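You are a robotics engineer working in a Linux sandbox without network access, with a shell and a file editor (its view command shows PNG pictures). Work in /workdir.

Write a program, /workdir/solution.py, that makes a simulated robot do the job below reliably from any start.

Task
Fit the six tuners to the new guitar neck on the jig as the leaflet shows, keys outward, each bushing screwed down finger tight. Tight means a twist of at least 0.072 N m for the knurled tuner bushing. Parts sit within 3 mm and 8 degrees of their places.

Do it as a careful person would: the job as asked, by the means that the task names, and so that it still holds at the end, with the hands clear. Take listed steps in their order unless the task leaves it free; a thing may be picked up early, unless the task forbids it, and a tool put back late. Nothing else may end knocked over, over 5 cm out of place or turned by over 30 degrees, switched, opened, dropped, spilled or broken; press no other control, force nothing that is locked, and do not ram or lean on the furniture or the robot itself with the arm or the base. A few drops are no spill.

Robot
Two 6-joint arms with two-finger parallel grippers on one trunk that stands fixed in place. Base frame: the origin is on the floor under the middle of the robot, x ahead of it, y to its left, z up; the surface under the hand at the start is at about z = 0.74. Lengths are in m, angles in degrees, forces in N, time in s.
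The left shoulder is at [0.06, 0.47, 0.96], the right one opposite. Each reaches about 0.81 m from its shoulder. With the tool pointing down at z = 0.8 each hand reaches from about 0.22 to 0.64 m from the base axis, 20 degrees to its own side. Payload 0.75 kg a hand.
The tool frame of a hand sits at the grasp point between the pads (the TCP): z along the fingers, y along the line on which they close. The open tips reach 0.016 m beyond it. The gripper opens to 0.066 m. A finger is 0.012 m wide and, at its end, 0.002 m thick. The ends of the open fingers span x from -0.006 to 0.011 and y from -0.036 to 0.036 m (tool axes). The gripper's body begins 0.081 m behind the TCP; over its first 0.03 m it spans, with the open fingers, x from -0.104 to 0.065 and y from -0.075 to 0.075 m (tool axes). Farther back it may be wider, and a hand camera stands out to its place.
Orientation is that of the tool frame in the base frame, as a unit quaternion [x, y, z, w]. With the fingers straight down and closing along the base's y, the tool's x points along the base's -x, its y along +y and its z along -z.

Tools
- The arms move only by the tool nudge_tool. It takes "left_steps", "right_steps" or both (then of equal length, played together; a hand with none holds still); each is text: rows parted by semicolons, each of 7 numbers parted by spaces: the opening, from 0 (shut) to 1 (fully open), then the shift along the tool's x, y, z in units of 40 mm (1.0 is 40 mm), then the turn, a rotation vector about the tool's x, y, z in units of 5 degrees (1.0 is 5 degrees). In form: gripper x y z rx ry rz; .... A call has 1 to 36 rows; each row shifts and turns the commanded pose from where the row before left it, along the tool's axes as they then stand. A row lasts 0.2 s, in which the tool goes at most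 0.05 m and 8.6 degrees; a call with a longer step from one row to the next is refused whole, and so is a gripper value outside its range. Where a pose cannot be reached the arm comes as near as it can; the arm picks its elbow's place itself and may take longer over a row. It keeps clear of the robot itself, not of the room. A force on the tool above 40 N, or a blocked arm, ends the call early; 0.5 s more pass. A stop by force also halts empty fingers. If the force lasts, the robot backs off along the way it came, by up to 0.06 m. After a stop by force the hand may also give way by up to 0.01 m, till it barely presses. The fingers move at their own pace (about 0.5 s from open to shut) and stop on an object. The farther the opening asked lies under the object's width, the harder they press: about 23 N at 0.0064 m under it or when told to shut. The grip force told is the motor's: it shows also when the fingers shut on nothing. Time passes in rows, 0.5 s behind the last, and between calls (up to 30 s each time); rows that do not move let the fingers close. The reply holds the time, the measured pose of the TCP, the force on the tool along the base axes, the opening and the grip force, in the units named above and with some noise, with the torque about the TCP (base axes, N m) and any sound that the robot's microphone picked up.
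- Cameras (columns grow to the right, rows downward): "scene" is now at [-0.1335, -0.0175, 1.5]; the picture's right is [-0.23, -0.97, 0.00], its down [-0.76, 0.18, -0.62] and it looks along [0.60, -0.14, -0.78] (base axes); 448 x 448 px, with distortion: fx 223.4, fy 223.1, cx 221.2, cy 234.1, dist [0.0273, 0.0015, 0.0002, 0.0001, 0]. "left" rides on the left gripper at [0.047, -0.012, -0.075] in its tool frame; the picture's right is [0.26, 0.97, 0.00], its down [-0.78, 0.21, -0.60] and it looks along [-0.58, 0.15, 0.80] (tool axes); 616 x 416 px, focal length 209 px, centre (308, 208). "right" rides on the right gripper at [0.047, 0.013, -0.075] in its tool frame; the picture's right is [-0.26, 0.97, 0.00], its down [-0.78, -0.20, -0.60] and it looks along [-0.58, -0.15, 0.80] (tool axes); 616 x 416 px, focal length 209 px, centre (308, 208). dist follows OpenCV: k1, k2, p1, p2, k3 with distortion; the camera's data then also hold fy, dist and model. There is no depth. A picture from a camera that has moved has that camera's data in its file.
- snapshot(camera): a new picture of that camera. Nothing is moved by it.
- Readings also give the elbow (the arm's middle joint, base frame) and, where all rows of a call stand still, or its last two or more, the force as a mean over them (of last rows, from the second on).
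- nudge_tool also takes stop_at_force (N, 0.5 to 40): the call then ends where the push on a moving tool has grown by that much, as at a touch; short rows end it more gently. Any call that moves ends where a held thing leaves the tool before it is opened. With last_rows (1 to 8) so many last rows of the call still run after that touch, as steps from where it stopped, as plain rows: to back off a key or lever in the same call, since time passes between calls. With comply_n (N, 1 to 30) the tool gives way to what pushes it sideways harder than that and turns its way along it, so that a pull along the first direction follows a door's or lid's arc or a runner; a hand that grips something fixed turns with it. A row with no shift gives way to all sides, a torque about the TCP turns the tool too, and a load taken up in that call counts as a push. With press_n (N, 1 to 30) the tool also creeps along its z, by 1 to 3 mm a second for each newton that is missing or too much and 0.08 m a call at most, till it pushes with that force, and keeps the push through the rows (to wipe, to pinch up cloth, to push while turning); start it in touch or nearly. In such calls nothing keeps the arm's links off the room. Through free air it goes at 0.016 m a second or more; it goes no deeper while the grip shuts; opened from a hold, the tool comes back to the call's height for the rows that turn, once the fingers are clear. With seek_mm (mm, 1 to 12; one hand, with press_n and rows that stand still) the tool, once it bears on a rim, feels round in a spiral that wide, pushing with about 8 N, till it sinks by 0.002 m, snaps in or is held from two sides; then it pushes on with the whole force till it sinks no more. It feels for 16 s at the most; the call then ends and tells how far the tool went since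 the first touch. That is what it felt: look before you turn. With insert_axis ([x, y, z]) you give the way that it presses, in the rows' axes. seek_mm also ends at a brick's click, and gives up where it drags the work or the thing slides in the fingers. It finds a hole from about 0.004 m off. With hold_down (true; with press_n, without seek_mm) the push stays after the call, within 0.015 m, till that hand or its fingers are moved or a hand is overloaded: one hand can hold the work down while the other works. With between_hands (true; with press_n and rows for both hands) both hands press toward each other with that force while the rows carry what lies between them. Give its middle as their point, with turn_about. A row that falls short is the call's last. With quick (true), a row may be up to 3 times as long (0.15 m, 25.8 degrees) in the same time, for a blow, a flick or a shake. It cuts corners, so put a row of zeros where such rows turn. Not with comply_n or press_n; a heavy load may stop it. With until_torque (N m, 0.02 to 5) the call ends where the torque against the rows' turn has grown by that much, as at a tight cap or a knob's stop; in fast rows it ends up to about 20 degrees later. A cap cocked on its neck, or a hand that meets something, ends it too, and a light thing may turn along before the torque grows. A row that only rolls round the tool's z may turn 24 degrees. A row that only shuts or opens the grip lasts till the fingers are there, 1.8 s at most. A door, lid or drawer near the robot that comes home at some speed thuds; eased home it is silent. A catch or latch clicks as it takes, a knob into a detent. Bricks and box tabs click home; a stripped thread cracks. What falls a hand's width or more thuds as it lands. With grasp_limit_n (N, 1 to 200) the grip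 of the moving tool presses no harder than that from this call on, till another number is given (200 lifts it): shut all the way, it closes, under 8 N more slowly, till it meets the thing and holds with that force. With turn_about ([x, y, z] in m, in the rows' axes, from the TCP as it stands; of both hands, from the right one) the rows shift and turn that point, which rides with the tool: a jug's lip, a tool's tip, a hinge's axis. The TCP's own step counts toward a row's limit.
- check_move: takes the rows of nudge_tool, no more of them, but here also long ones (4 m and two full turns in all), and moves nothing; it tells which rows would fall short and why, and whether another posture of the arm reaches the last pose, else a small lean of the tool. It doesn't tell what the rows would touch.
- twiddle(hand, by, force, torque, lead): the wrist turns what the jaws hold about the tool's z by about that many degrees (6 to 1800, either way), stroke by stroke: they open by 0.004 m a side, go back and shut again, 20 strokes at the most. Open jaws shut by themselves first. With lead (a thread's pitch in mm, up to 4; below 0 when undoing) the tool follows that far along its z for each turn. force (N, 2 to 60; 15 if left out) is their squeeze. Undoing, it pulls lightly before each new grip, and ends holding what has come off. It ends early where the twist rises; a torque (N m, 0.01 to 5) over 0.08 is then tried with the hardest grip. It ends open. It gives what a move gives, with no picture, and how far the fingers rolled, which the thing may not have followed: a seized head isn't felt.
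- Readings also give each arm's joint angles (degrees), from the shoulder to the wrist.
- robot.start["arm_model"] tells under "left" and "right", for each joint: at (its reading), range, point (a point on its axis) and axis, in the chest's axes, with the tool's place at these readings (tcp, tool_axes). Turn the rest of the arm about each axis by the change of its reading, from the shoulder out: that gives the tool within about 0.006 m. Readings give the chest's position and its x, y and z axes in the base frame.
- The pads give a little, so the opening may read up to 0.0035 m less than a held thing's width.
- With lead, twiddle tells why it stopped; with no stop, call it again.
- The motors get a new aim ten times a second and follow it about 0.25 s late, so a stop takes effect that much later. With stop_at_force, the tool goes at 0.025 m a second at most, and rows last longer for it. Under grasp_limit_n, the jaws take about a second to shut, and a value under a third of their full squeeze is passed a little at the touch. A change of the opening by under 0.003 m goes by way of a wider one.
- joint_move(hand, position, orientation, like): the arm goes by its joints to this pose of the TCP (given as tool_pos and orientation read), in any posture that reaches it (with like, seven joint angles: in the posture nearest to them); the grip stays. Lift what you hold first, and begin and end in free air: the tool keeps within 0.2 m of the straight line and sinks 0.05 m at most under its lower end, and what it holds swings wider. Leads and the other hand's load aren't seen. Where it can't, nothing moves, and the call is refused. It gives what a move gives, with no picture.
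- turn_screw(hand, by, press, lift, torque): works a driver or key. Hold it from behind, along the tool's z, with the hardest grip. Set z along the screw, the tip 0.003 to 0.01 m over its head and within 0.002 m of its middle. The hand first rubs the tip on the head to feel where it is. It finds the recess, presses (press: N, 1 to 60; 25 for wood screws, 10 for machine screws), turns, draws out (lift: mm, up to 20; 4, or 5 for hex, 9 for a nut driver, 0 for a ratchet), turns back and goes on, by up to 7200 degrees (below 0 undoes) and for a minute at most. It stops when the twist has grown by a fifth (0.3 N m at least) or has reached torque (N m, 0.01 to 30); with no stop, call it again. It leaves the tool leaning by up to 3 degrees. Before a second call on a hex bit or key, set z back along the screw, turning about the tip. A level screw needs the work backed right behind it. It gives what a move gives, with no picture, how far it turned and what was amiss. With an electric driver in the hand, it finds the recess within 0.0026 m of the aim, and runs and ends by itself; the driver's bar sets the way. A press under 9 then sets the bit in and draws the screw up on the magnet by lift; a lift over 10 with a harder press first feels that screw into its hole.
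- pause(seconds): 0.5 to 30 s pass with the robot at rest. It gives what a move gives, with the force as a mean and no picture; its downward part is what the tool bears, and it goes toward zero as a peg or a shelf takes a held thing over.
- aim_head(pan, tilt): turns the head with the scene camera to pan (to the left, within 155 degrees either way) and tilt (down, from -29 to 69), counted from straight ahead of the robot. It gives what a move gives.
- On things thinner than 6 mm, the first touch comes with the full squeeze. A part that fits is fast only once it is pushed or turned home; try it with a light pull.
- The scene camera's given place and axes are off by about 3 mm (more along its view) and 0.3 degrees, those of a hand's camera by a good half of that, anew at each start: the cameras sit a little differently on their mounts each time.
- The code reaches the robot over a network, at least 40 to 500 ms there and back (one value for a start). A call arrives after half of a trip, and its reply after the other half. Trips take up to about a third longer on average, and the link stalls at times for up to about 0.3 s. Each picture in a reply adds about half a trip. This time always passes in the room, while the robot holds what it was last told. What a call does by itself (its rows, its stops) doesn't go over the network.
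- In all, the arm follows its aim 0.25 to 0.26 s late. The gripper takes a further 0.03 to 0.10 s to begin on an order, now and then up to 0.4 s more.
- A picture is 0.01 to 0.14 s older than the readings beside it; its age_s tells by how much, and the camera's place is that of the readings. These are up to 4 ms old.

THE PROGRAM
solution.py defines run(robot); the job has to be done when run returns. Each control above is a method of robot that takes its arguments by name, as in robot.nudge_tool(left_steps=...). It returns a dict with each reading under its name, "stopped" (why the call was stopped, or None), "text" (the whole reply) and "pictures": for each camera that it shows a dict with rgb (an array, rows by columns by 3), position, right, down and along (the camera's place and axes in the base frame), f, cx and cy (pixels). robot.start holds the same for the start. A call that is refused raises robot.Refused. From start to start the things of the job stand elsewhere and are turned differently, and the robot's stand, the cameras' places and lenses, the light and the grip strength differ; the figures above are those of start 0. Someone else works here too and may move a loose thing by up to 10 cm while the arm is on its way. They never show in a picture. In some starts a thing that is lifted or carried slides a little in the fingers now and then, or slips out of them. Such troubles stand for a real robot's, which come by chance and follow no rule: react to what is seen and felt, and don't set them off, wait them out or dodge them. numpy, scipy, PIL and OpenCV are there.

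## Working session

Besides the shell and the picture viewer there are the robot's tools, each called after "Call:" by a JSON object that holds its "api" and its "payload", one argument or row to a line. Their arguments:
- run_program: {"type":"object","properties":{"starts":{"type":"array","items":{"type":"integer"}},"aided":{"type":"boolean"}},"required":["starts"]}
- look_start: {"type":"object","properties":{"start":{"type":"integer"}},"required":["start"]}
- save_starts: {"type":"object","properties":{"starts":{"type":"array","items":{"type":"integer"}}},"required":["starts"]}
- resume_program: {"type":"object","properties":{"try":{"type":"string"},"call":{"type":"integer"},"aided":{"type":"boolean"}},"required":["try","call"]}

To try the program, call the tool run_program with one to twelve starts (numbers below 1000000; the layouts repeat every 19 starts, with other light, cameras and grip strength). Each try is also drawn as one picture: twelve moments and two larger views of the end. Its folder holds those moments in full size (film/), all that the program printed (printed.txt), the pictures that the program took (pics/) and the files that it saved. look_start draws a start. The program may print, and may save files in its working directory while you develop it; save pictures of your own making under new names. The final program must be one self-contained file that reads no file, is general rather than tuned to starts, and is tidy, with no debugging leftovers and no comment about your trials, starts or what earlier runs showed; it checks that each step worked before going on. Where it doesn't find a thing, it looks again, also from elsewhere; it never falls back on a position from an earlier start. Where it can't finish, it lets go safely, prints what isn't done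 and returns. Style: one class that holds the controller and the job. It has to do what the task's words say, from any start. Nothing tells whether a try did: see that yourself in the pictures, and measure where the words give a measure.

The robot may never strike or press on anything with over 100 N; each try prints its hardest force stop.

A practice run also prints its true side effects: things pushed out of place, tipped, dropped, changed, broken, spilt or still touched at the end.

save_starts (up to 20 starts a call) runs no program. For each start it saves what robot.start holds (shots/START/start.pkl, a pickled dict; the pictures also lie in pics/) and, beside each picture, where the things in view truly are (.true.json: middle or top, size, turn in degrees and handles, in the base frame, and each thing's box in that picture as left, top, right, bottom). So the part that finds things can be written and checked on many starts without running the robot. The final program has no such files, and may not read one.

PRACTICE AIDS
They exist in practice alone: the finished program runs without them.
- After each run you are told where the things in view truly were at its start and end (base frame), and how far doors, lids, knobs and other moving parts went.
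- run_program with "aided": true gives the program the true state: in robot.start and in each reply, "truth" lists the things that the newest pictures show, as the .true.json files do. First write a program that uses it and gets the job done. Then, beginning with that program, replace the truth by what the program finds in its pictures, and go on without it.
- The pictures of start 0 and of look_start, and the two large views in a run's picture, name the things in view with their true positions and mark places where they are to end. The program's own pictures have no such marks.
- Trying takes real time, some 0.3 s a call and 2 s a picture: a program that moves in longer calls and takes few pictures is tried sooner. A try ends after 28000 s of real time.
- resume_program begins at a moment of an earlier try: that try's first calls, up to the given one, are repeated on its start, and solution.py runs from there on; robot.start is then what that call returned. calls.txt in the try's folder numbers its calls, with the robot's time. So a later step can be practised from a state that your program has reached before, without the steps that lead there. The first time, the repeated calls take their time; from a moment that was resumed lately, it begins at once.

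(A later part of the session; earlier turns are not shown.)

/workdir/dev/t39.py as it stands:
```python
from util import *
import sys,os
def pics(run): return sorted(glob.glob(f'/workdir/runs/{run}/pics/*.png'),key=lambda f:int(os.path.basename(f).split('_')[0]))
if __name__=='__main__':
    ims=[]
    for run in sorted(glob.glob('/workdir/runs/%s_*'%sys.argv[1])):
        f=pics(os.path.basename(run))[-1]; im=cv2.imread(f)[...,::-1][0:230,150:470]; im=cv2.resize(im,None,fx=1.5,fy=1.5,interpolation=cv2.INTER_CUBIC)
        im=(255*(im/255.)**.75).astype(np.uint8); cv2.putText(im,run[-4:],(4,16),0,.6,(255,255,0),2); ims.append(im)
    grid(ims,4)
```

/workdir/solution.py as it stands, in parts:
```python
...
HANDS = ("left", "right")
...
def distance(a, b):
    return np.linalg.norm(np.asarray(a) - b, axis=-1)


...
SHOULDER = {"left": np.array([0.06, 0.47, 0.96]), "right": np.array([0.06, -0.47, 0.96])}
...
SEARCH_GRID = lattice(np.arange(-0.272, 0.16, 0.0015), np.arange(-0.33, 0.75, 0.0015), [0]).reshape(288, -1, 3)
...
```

Call:
{"api": "run_program", "payload": {
  "starts": [2030,2014,2015,2016,2019,2022,2024,2032,2029,2017],
  "aided": false
}}

```text
start 2030: the program ran to its end; ended at 2313 s after 1584 calls; force stops 0; side effects: none; picture: runs/030_start2030/film.png
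truly, at the start (base frame, m): machine head tuner middle [0.509, 0.216, 0.772], turned 173.0 degrees; machine head tuner middle [0.616, 0.261, 0.772], turned 171.0 degrees; machine head tuner middle [0.546, 0.36, 0.76], turned -64.0 degrees; machine head tuner middle [0.371, 0.165, 0.751], turned 152.0 degrees; machine head tuner middle [0.468, 0.354, 0.76], turned -174.0 degrees; machine head tuner middle [0.662, 0.186, 0.772], turned -67.0 degrees; new guitar neck middle [0.427, -0.251, 0.781], turned -90.0 degrees; knurled tuner bushing middle [0.438, 0.323, 0.747], turned 79.0 degrees; knurled tuner bushing middle [0.502, -0.082, 0.748], turned -150.0 degrees; knurled tuner bushing middle [0.355, 0.033, 0.748], turned -42.0 degrees; neck board middle [0.427, -0.273, 0.756], turned -90.0 degrees
truly, at the end (base frame, m): machine head tuner middle [0.553, 0.031, 0.781], turned 88.0 degrees; machine head tuner middle [0.554, -0.011, 0.781], turned 89.0 degrees; machine head tuner middle [0.629, -0.053, 0.781], turned -92.0 degrees; machine head tuner middle [0.554, -0.052, 0.781], turned 87.0 degrees; machine head tuner middle [0.629, -0.011, 0.781], turned -91.0 degrees; machine head tuner middle [0.628, 0.032, 0.781], turned -90.0 degrees; new guitar neck middle [0.594, -0.238, 0.781], turned -89.0 degrees; knurled tuner bushing middle [0.568, -0.053, 0.786], turned 81.0 degrees; knurled tuner bushing middle [0.616, -0.052, 0.786], turned 138.0 degrees; knurled tuner bushing middle [0.567, 0.031, 0.786], turned 115.0 degrees; knurled tuner bushing middle [0.615, -0.01, 0.786], turned -38.0 degrees; knurled tuner bushing middle [0.567, -0.011, 0.786], turned -29.0 degrees; knurled tuner bushing middle [0.615, 0.032, 0.786], turned -96.0 degrees; neck board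 middle [0.427, -0.273, 0.756], turned -90.0 degrees; tuner board middle [0.55, 0.209, 0.749], turned -86.0 degrees; tuner jig middle [0.594, -0.225, 0.759], turned -89.0 degrees
Mishap: a tuner is not where it was.
Done: the six tuners are fitted and their bushings are tight.

start 2014: the program ran to its end; ended at 2439 s after 1401 calls; force stops 0; side effects: none; picture: runs/030_start2014/film.png
truly, at the start (base frame, m): machine head tuner middle [0.49, 0.169, 0.772], turned 178.0 degrees; machine head tuner middle [0.64, 0.23, 0.76], turned -125.0 degrees; machine head tuner middle [0.295, -0.042, 0.76], turned 162.0 degrees; machine head tuner middle [0.413, 0.078, 0.772], turned -175.0 degrees; machine head tuner middle [0.469, -0.096, 0.76], turned -177.0 degrees; machine head tuner middle [0.305, 0.087, 0.76], turned -148.0 degrees; new guitar neck middle [0.391, -0.297, 0.781], turned -91.0 degrees; knurled tuner bushing middle [0.34, 0.263, 0.747], turned 8.0 degrees; knurled tuner bushing middle [0.391, 0.304, 0.748], turned -148.0 degrees; knurled tuner bushing middle [0.435, 0.238, 0.76], turned -23.0 degrees; knurled tuner bushing middle [0.319, 0.179, 0.748], turned -39.0 degrees; knurled tuner bushing middle [0.502, 0.285, 0.748], turned -179.0 degrees; knurled tuner bushing middle [0.449, 0.177, 0.76], turned 36.0 degrees; tuner board middle [0.475, 0.165, 0.749], turned -90.0 degrees; neck board middle [0.391, -0.319, 0.756], turned -91.0 degrees; tuner jig middle [0.545, -0.275, 0.759], turned -90.0 degrees
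truly, at the end (base frame, m): machine head tuner middle [0.502, -0.017, 0.781], turned 87.0 degrees; machine head tuner middle [0.502, -0.059, 0.781], turned 87.0 degrees; new guitar neck middle [0.542, -0.288, 0.781], turned -89.0 degrees; knurled tuner bushing middle [0.516, -0.102, 0.786], turned 43.0 degrees; knurled tuner bushing middle [0.563, -0.018, 0.786], turned -106.0 degrees; knurled tuner bushing middle [0.515, -0.018, 0.786], turned -177.0 degrees; neck board middle [0.391, -0.319, 0.756], turned -91.0 degrees; tuner jig middle [0.542, -0.275, 0.759], turned -89.0 degrees; tuner board middle [0.475, 0.165, 0.749], turned -90.0 degrees; yellow scrap tray middle [0.615, -0.682, 0.753], turned -90.0 degrees
Mishap: the robot refused a move: it found no way there; nothing moved.
Done: the six tuners are fitted and their bushings are tight.

start 2015: the program ran to its end; ended at 2473 s after 1287 calls; force stops 0; side effects: none; picture: runs/030_start2015/film.png
truly, at the start (base frame, m): machine head tuner middle [0.42, 0.242, 0.772], turned -89.0 degrees; machine head tuner middle [0.643, 0.125, 0.76], turned -62.0 degrees; machine head tuner middle [0.464, 0.169, 0.772], turned 108.0 degrees; machine head tuner middle [0.595, 0.221, 0.772], turned 41.0 degrees; machine head tuner middle [0.557, 0.317, 0.76], turned 28.0 degrees; machine head tuner middle [0.47, 0.1, 0.772], turned 87.0 degrees; new guitar neck middle [0.401, -0.352, 0.781], turned -97.0 degrees; knurled tuner bushing middle [0.29, -0.073, 0.748], turned 84.0 degrees; knurled tuner bushing middle [0.343, 0.061, 0.748], turned 141.0 degrees; knurled tuner bushing middle [0.439, 0.056, 0.748], turned 6.0 degrees; knurled tuner bushing middle [0.345, 0.123, 0.76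], turned 14.0 degrees; knurled tuner bushing middle [0.441, 0.287, 0.748], turned -110.0 degrees; knurled tuner bushing middle [0.288, 0.176, 0.748], turned 170.0 degrees; tuner board middle [0.475, 0.165, 0.749], turned -90.0 degrees; tuner jig middle [0.545, -0.275, 0.759], turned -90.0 degrees; neck board middle [0.398, -0.375, 0.756], turned -97.0 degrees
truly, at the end (base frame, m): machine head tuner middle [0.581, -0.102, 0.781], turned -93.0 degrees; machine head tuner middle [0.581, -0.018, 0.781], turned -93.0 degrees; machine head tuner middle [0.506, -0.101, 0.781], turned 86.0 degrees; machine head tuner middle [0.506, -0.059, 0.781], turned 87.0 degrees; machine head tuner middle [0.581, -0.06, 0.781], turned -93.0 degrees; machine head tuner middle [0.506, -0.017, 0.781], turned 87.0 degrees; new guitar neck middle [0.544, -0.287, 0.781], turned -90.0 degrees; knurled tuner bushing middle [0.568, -0.101, 0.786], turned 63.0 degrees; knurled tuner bushing middle [0.568, -0.018, 0.786], turned 74.0 degrees; knurled tuner bushing middle [0.568, -0.059, 0.786], turned -38.0 degrees; knurled tuner bushing middle [0.52, -0.018, 0.786], turned -38.0 degrees; knurled tuner bushing middle [0.52, -0.102, 0.786], turned -83.0 degrees; knurled tuner bushing middle [0.52, -0.06, 0.786], turned 85.0 degrees; neck board middle [0.398, -0.375, 0.756], turned -97.0 degrees; tuner jig middle [0.544, -0.274, 0.759], turned -90.0 degrees; tuner board middle [0.475, 0.165, 0.749], turned -90.0 degrees
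Done: the six tuners are fitted and their bushings are tight.

start 2016: the program ran to its end; ended at 1944 s after 1325 calls; force stops 0; side effects: none; picture: runs/030_start2016/film.png
truly, at the start (base frame, m): machine head tuner middle [0.443, 0.277, 0.764], turned 44.0 degrees; machine head tuner middle [0.654, 0.219, 0.76], turned -14.0 degrees; machine head tuner middle [0.51, 0.303, 0.76], turned 132.0 degrees; machine head tuner middle [0.592, 0.209, 0.772], turned -105.0 degrees; machine head tuner middle [0.45, 0.11, 0.772], turned 83.0 degrees; machine head tuner middle [0.618, 0.09, 0.766], turned 138.0 degrees; new guitar neck middle [0.398, -0.327, 0.781], turned -93.0 degrees; knurled tuner bushing middle [0.357, 0.08, 0.76], turned 157.0 degrees; knurled tuner bushing middle [0.43, 0.207, 0.76], turned 65.0 degrees; knurled tuner bushing middle [0.455, 0.051, 0.748], turned -70.0 degrees; knurled tuner bushing middle [0.297, 0.178, 0.748], turned 156.0 degrees; knurled tuner bushing middle [0.51, 0.197, 0.76], turned -153.0 degrees; knurled tuner bushing middle [0.463, 0.168, 0.76], turned -112.0 degrees; tuner board middle [0.475, 0.165, 0.749], turned -90.0 degrees; neck board middle [0.397, -0.349, 0.756], turned -93.0 degrees; tuner jig middle [0.545, -0.275, 0.759], turned -90.0 degrees
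truly, at the end (base frame, m): machine head tuner middle [0.584, -0.019, 0.781], turned -92.0 degrees; machine head tuner middle [0.508, -0.101, 0.781], turned 86.0 degrees; machine head tuner middle [0.583, -0.103, 0.781], turned -93.0 degrees; machine head tuner middle [0.583, -0.061, 0.781], turned -93.0 degrees; machine head tuner middle [0.509, -0.017, 0.781], turned 87.0 degrees; machine head tuner middle [0.508, -0.059, 0.781], turned 86.0 degrees; new guitar neck middle [0.545, -0.288, 0.781], turned -90.0 degrees; knurled tuner bushing middle [0.57, -0.018, 0.786], turned 92.0 degrees; knurled tuner bushing middle [0.522, -0.102, 0.786], turned -44.0 degrees; knurled tuner bushing middle [0.57, -0.06, 0.786], turned -101.0 degrees; knurled tuner bushing middle [0.57, -0.102, 0.786], turned 127.0 degrees; knurled tuner bushing middle [0.522, -0.018, 0.786], turned 131.0 degrees; knurled tuner bushing middle [0.522, -0.06, 0.786], turned 172.0 degrees; neck board middle [0.397, -0.349, 0.756], turned -93.0 degrees; tuner jig middle [0.546, -0.275, 0.759], turned -90.0 degrees; tuner board middle [0.475, 0.165, 0.749], turned -90.0 degrees
Done: the six tuners are fitted and their bushings are tight.

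start 2019: the program ran to its end; ended at 2352 s after 1304 calls; force stops 0; side effects: none; picture: runs/030_start2019/film.png
truly, at the start (base frame, m): machine head tuner middle [0.42, 0.098, 0.772], turned 152.0 degrees; machine head tuner middle [0.503, 0.119, 0.772], turned 153.0 degrees; machine head tuner middle [0.397, 0.27, 0.766], turned -152.0 degrees; machine head tuner middle [0.629, 0.203, 0.762], turned -7.0 degrees; machine head tuner middle [0.627, 0.1, 0.766], turned 67.0 degrees; machine head tuner middle [0.305, 0.194, 0.76], turned -136.0 degrees; new guitar neck middle [0.374, -0.277, 0.781], turned -91.0 degrees; knurled tuner bushing middle [0.488, 0.311, 0.748], turned 45.0 degrees; knurled tuner bushing middle [0.557, 0.31, 0.748], turned -156.0 degrees; knurled tuner bushing middle [0.472, 0.038, 0.748], turned -100.0 degrees; knurled tuner bushing middle [0.633, 0.054, 0.748], turned -140.0 degrees; knurled tuner bushing middle [0.452, 0.281, 0.748], turned -81.0 degrees; knurled tuner bushing middle [0.363, 0.154, 0.76], turned 147.0 degrees; neck board middle [0.373, -0.3, 0.756], turned -91.0 degrees; tuner jig middle [0.545, -0.275, 0.759], turned -90.0 degrees; tuner board middle [0.475, 0.165, 0.749], turned -90.0 degrees
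truly, at the end (base frame, m): machine head tuner middle [0.582, -0.061, 0.781], turned -93.0 degrees; machine head tuner middle [0.507, -0.017, 0.781], turned 87.0 degrees; machine head tuner middle [0.582, -0.103, 0.781], turned -93.0 degrees; machine head tuner middle [0.507, -0.101, 0.781], turned 86.0 degrees; machine head tuner middle [0.507, -0.059, 0.781], turned 87.0 degrees; machine head tuner middle [0.582, -0.019, 0.781], turned -93.0 degrees; new guitar neck middle [0.544, -0.288, 0.781], turned -90.0 degrees; knurled tuner bushing middle [0.568, -0.102, 0.786], turned -64.0 degrees; knurled tuner bushing middle [0.52, -0.018, 0.786], turned 99.0 degrees; knurled tuner bushing middle [0.568, -0.018, 0.786], turned -128.0 degrees; knurled tuner bushing middle [0.52, -0.102, 0.786], turned 156.0 degrees; knurled tuner bushing middle [0.52, -0.06, 0.786], turned -60.0 degrees; knurled tuner bushing middle [0.568, -0.06, 0.786], turned 73.0 degrees; neck board middle [0.373, -0.3, 0.756], turned -91.0 degrees; tuner jig middle [0.545, -0.275, 0.759], turned -90.0 degrees; tuner board middle [0.474, 0.166, 0.749], turned -90.0 degrees
Done: the six tuners are fitted and their bushings are tight.

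start 2022: the program ran to its end; ended at 2221 s after 1306 calls; force stops 0; side effects: none; picture: runs/030_start2022/film.png
truly, at the start (base frame, m): machine head tuner middle [0.618, 0.237, 0.767], turned 77.0 degrees; machine head tuner middle [0.539, 0.238, 0.772], turned 64.0 degrees; machine head tuner middle [0.639, 0.072, 0.76], turned -107.0 degrees; machine head tuner middle [0.345, 0.306, 0.76], turned -167.0 degrees; machine head tuner middle [0.434, 0.321, 0.76], turned -27.0 degrees; machine head tuner middle [0.319, 0.207, 0.764], turned 47.0 degrees; new guitar neck middle [0.392, -0.309, 0.781], turned -92.0 degrees; knurled tuner bushing middle [0.391, 0.121, 0.76], turned -2.0 degrees; knurled tuner bushing middle [0.522, 0.147, 0.76], turned -178.0 degrees; knurled tuner bushing middle [0.359, 0.043, 0.747], turned -9.0 degrees; knurled tuner bushing middle [0.461, 0.205, 0.76], turned -115.0 degrees; knurled tuner bushing middle [0.308, 0.096, 0.748], turned 136.0 degrees; tuner board middle [0.475, 0.165, 0.749], turned -90.0 degrees; neck board middle [0.391, -0.331, 0.756], turned -92.0 degrees; tuner jig middle [0.545, -0.275, 0.759], turned -90.0 degrees
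truly, at the end (base frame, m): machine head tuner middle [0.514, -0.018, 0.781], turned 87.0 degrees; machine head tuner middle [0.588, -0.104, 0.781], turned -93.0 degrees; machine head tuner middle [0.513, -0.102, 0.781], turned 85.0 degrees; machine head tuner middle [0.588, -0.062, 0.781], turned -93.0 degrees; machine head tuner middle [0.589, -0.02, 0.781], turned -93.0 degrees; machine head tuner middle [0.514, -0.06, 0.781], turned 86.0 degrees; new guitar neck middle [0.547, -0.289, 0.781], turned -91.0 degrees; knurled tuner bushing middle [0.575, -0.062, 0.786], turned -55.0 degrees; knurled tuner bushing middle [0.528, -0.019, 0.786], turned 91.0 degrees; knurled tuner bushing middle [0.527, -0.061, 0.786], turned 144.0 degrees; knurled tuner bushing middle [0.574, -0.104, 0.786], turned -55.0 degrees; knurled tuner bushing middle [0.575, -0.02, 0.786], turned 52.0 degrees; neck board middle [0.391, -0.331, 0.756], turned -92.0 degrees; tuner jig middle [0.548, -0.276, 0.759], turned -91.0 degrees; tuner board middle [0.475, 0.165, 0.749], turned -90.0 degrees; yellow scrap tray middle [0.615, -0.682, 0.753], turned -90.0 degrees
Done: the six tuners are fitted and their bushings are tight.

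start 2024: the program ran to its end; ended at 2362 s after 1333 calls; force stops 0; side effects: none; picture: runs/030_start2024/film.png
truly, at the start (base frame, m): machine head tuner middle [0.591, 0.231, 0.76], turned -140.0 degrees; machine head tuner middle [0.394, 0.253, 0.76], turned 4.0 degrees; machine head tuner middle [0.534, 0.159, 0.772], turned -100.0 degrees; machine head tuner middle [0.309, 0.071, 0.76], turned -137.0 degrees; machine head tuner middle [0.639, 0.029, 0.76], turned 22.0 degrees; machine head tuner middle [0.465, 0.223, 0.765], turned -138.0 degrees; new guitar neck middle [0.385, -0.373, 0.781], turned -89.0 degrees; knurled tuner bushing middle [0.435, 0.121, 0.76], turned -77.0 degrees; knurled tuner bushing middle [0.329, 0.195, 0.747], turned 89.0 degrees; knurled tuner bushing middle [0.291, 0.121, 0.748], turned -75.0 degrees; knurled tuner bushing middle [0.293, -0.082, 0.748], turned 46.0 degrees; neck board middle [0.385, -0.395, 0.756], turned -89.0 degrees; tuner jig middle [0.545, -0.325, 0.759], turned -90.0 degrees; tuner board middle [0.475, 0.115, 0.749], turned -90.0 degrees
truly, at the end (base frame, m): machine head tuner middle [0.513, -0.109, 0.781], turned 87.0 degrees; machine head tuner middle [0.512, -0.15, 0.781], turned 86.0 degrees; machine head tuner middle [0.513, -0.067, 0.781], turned 88.0 degrees; new guitar neck middle [0.548, -0.337, 0.781], turned -91.0 degrees; knurled tuner bushing middle [0.526, -0.067, 0.786], turned -147.0 degrees; knurled tuner bushing middle [0.526, -0.109, 0.786], turned -115.0 degrees; knurled tuner bushing middle [0.526, -0.151, 0.786], turned 157.0 degrees; knurled tuner bushing middle [0.574, -0.11, 0.786], turned -48.0 degrees; knurled tuner bushing middle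 [0.574, -0.152, 0.786], turned 30.0 degrees; neck board middle [0.385, -0.395, 0.756], turned -89.0 degrees; tuner jig middle [0.548, -0.325, 0.759], turned -91.0 degrees
Done: the six tuners are fitted and their bushings are tight.

start 2032: the program ran to its end; ended at 1999 s after 1156 calls; force stops 0; side effects: none; picture: runs/030_start2032/film.png
truly, at the start (base frame, m): machine head tuner middle [0.648, 0.225, 0.76], turned -42.0 degrees; machine head tuner middle [0.394, 0.45, 0.76], turned -173.0 degrees; machine head tuner middle [0.309, 0.159, 0.76], turned 177.0 degrees; machine head tuner middle [0.516, 0.41, 0.768], turned -173.0 degrees; machine head tuner middle [0.463, 0.464, 0.76], turned 21.0 degrees; machine head tuner middle [0.604, 0.392, 0.772], turned 158.0 degrees; new guitar neck middle [0.41, -0.121, 0.781], turned -89.0 degrees; knurled tuner bushing middle [0.394, 0.27, 0.76], turned 4.0 degrees; knurled tuner bushing middle [0.424, 0.241, 0.76], turned 29.0 degrees; knurled tuner bushing middle [0.335, 0.432, 0.748], turned -65.0 degrees; knurled tuner bushing middle [0.331, 0.223, 0.748], turned -119.0 degrees; knurled tuner bushing middle [0.408, 0.397, 0.76], turned 88.0 degrees; knurled tuner bushing middle [0.319, 0.347, 0.748], turned 54.0 degrees; neck board middle [0.411, -0.144, 0.756], turned -89.0 degrees; tuner board middle [0.475, 0.315, 0.749], turned -90.0 degrees; tuner jig middle [0.545, -0.125, 0.759], turned -90.0 degrees
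truly, at the end (base frame, m): machine head tuner middle [0.508, 0.047, 0.781], turned 88.0 degrees; machine head tuner middle [0.583, 0.13, 0.781], turned -91.0 degrees; machine head tuner middle [0.508, 0.089, 0.781], turned 88.0 degrees; machine head tuner middle [0.583, 0.088, 0.781], turned -93.0 degrees; machine head tuner middle [0.508, 0.131, 0.781], turned 88.0 degrees; new guitar neck middle [0.546, -0.139, 0.781], turned -90.0 degrees; knurled tuner bushing middle [0.569, 0.089, 0.786], turned -74.0 degrees; knurled tuner bushing middle [0.569, 0.131, 0.786], turned -17.0 degrees; knurled tuner bushing middle [0.521, 0.089, 0.786], turned 130.0 degrees; knurled tuner bushing middle [0.521, 0.131, 0.786], turned 177.0 degrees; knurled tuner bushing middle [0.569, 0.047, 0.786], turned -36.0 degrees; knurled tuner bushing middle [0.521, 0.047, 0.786], turned -79.0 degrees; tuner board middle [0.475, 0.315, 0.749], turned -90.0 degrees; yellow scrap tray middle [0.615, -0.532, 0.753], turned -90.0 degrees; neck board middle [0.411, -0.144, 0.756], turned -89.0 degrees
Done: the six tuners are fitted and their bushings are tight.

start 2029: the program ran to its end; ended at 2254 s after 1263 calls; force stops 0; side effects: none; picture: runs/030_start2029/film.png
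truly, at the start (base frame, m): machine head tuner middle [0.42, 0.294, 0.747], turned -72.0 degrees; machine head tuner middle [0.634, 0.102, 0.76], turned 13.0 degrees; machine head tuner middle [0.347, 0.2, 0.772], turned -24.0 degrees; machine head tuner middle [0.557, 0.187, 0.772], turned 96.0 degrees; machine head tuner middle [0.639, 0.178, 0.76], turned -103.0 degrees; machine head tuner middle [0.537, 0.056, 0.763], turned 87.0 degrees; new guitar neck middle [0.393, -0.353, 0.781], turned -93.0 degrees; knurled tuner bushing middle [0.467, 0.266, 0.747], turned -179.0 degrees; knurled tuner bushing middle [0.29, 0.215, 0.748], turned -157.0 degrees; knurled tuner bushing middle [0.375, 0.078, 0.76], turned -141.0 degrees; knurled tuner bushing middle [0.638, 0.249, 0.748], turned -156.0 degrees; knurled tuner bushing middle [0.41, 0.061, 0.748], turned 55.0 degrees; knurled tuner bushing middle [0.31, 0.082, 0.748], turned 16.0 degrees; tuner board middle [0.475, 0.165, 0.749], turned -90.0 degrees; neck board middle [0.392, -0.375, 0.756], turned -93.0 degrees
truly, at the end (base frame, m): machine head tuner middle [0.505, -0.101, 0.781], turned 87.0 degrees; machine head tuner middle [0.505, -0.059, 0.781], turned 87.0 degrees; machine head tuner middle [0.579, -0.06, 0.781], turned -93.0 degrees; machine head tuner middle [0.58, -0.102, 0.781], turned -92.0 degrees; machine head tuner middle [0.579, -0.018, 0.781], turned -93.0 degrees; new guitar neck middle [0.543, -0.287, 0.781], turned -90.0 degrees; knurled tuner bushing middle [0.518, -0.101, 0.786], turned -85.0 degrees; knurled tuner bushing middle [0.518, -0.059, 0.786], turned -108.0 degrees; knurled tuner bushing middle [0.566, -0.101, 0.786], turned 153.0 degrees; knurled tuner bushing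 middle [0.566, -0.059, 0.786], turned -11.0 degrees; knurled tuner bushing middle [0.566, -0.017, 0.786], turned -9.0 degrees; neck board middle [0.392, -0.375, 0.756], turned -93.0 degrees; tuner jig middle [0.543, -0.274, 0.759], turned -90.0 degrees; tuner board middle [0.475, 0.165, 0.749], turned -90.0 degrees
Done: the six tuners are fitted and their bushings are tight.

start 2017: the program ran to its end; ended at 5017 s after 2282 calls; force stops 0; side effects: none; picture: runs/030_start2017/film.png
truly, at the start (base frame, m): machine head tuner middle [0.523, 0.297, 0.748], turned 99.0 degrees; machine head tuner middle [0.46, 0.013, 0.76], turned -161.0 degrees; machine head tuner middle [0.49, 0.12, 0.772], turned 46.0 degrees; machine head tuner middle [0.411, 0.319, 0.76], turned -41.0 degrees; machine head tuner middle [0.438, 0.274, 0.763], turned 92.0 degrees; machine head tuner middle [0.644, 0.183, 0.76], turned -106.0 degrees; new guitar neck middle [0.374, -0.316, 0.781], turned -89.0 degrees; knurled tuner bushing middle [0.407, 0.134, 0.76], turned 14.0 degrees; knurled tuner bushing middle [0.315, 0.155, 0.748], turned -175.0 degrees; knurled tuner bushing middle [0.293, -0.163, 0.748], turned -63.0 degrees; knurled tuner bushing middle [0.618, 0.244, 0.748], turned -73.0 degrees; knurled tuner bushing middle [0.428, 0.15, 0.76], turned -151.0 degrees; neck board middle [0.375, -0.338, 0.756], turned -89.0 degrees; tuner jig middle [0.545, -0.275, 0.759], turned -90.0 degrees; tuner board middle [0.475, 0.165, 0.749], turned -90.0 degrees
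truly, at the end (base frame, m): machine head tuner middle [0.509, -0.102, 0.781], turned 90.0 degrees; machine head tuner middle [0.585, -0.061, 0.781], turned -94.0 degrees; machine head tuner middle [0.51, -0.017, 0.781], turned 86.0 degrees; machine head tuner middle [0.584, -0.103, 0.781], turned -94.0 degrees; machine head tuner middle [0.51, -0.059, 0.781], turned 86.0 degrees; machine head tuner middle [0.585, -0.019, 0.781], turned -94.0 degrees; new guitar neck middle [0.546, -0.288, 0.781], turned -90.0 degrees; knurled tuner bushing middle [0.571, -0.102, 0.786], turned -22.0 degrees; knurled tuner bushing middle [0.571, -0.018, 0.786], turned 134.0 degrees; knurled tuner bushing middle [0.571, -0.06, 0.786], turned -151.0 degrees; knurled tuner bushing middle [0.718, 0.111, 0.748], turned -59.0 degrees; knurled tuner bushing middle [0.523, -0.06, 0.786], turned -144.0 degrees; knurled tuner bushing middle [0.523, -0.018, 0.786], turned 130.0 degrees; neck board middle [0.375, -0.338, 0.756], turned -89.0 degrees; tuner jig middle [0.546, -0.275, 0.759], turned -90.0 degrees; tuner board middle [0.475, 0.165, 0.749], turned -90.0 degrees
Mishap: a bushing is not where it was.
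Mishap: a bushing is missing.
Mishap: a bushing is missing.
Not finished: 6 tuners fitted, 1 necks laid, 5 bushings put on, 5 bushings tight
```

```bash
cd /workdir; cmp solution.py cache/final_029.py && cmp solution.py runs/030_start2017/solution.py && echo same; grep -n "open(\|pickle\|truth\|imwrite" solution.py; cd dev; timeout 60 python t39.py 030; python -c "
from util import *
print([round(float(distance(np.array([.718,.111]),SHOULDER[h][:2])),3) for h in HANDS], SEARCH_GRID[...,0].max()+.546)"
```

```text
same
[0.75, 0.878] 0.7045000000000003
```

View /tmp/m.png

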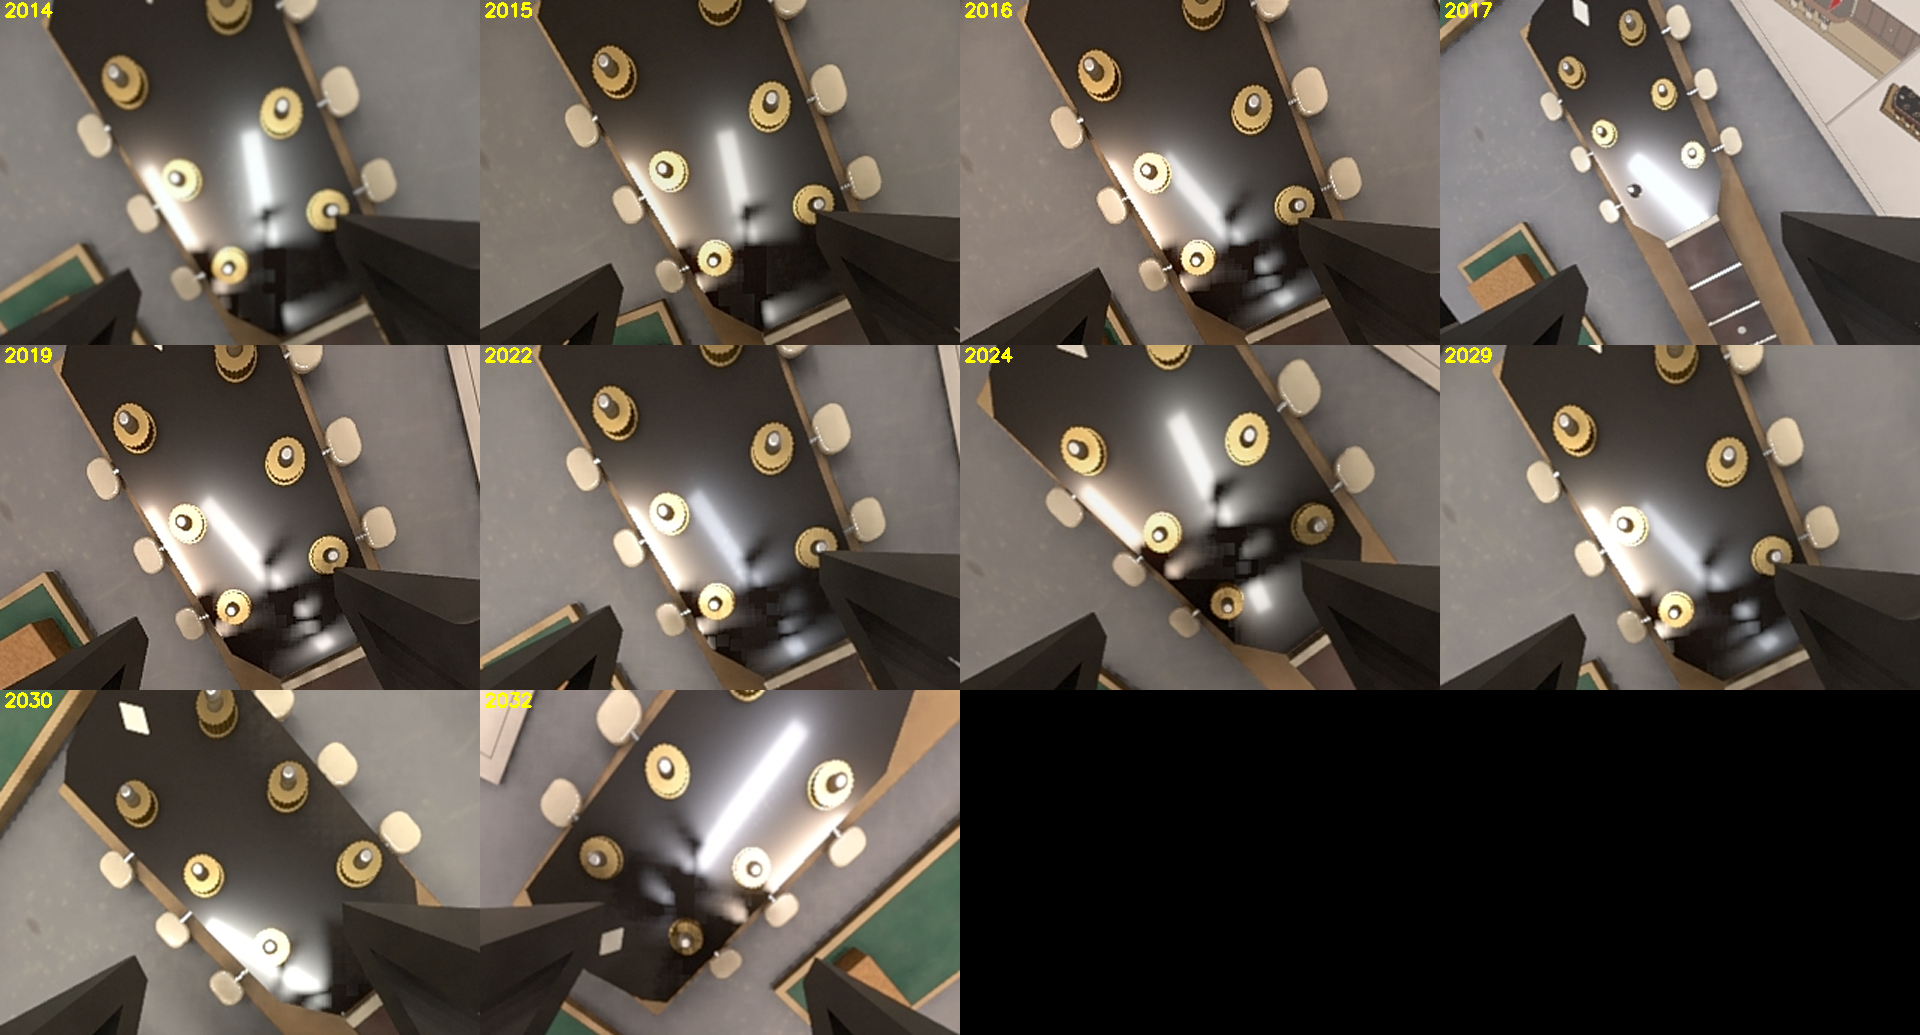

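View /workdir/runs/030_start2017/film.png

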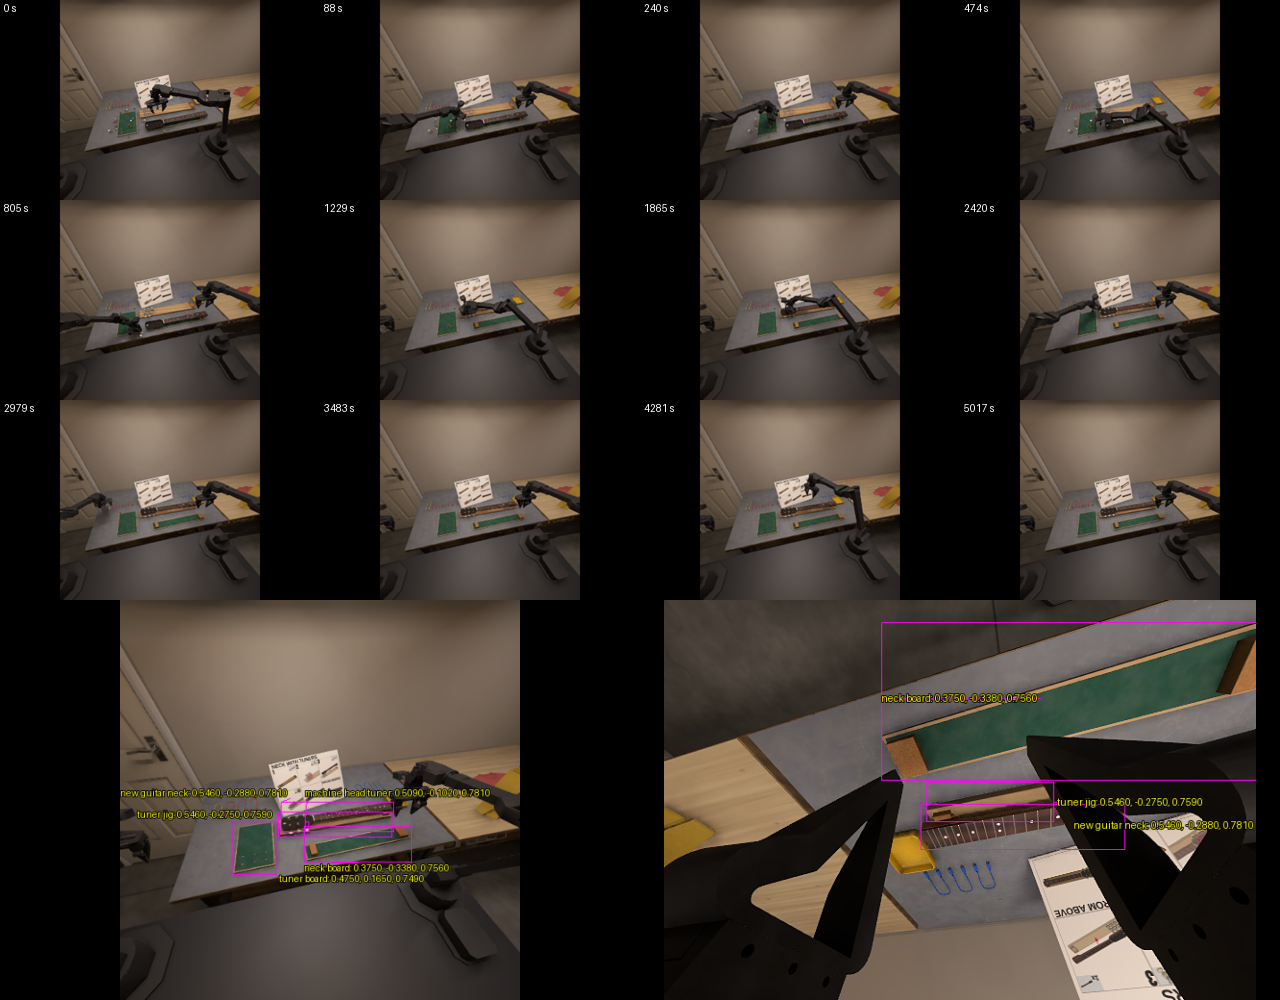

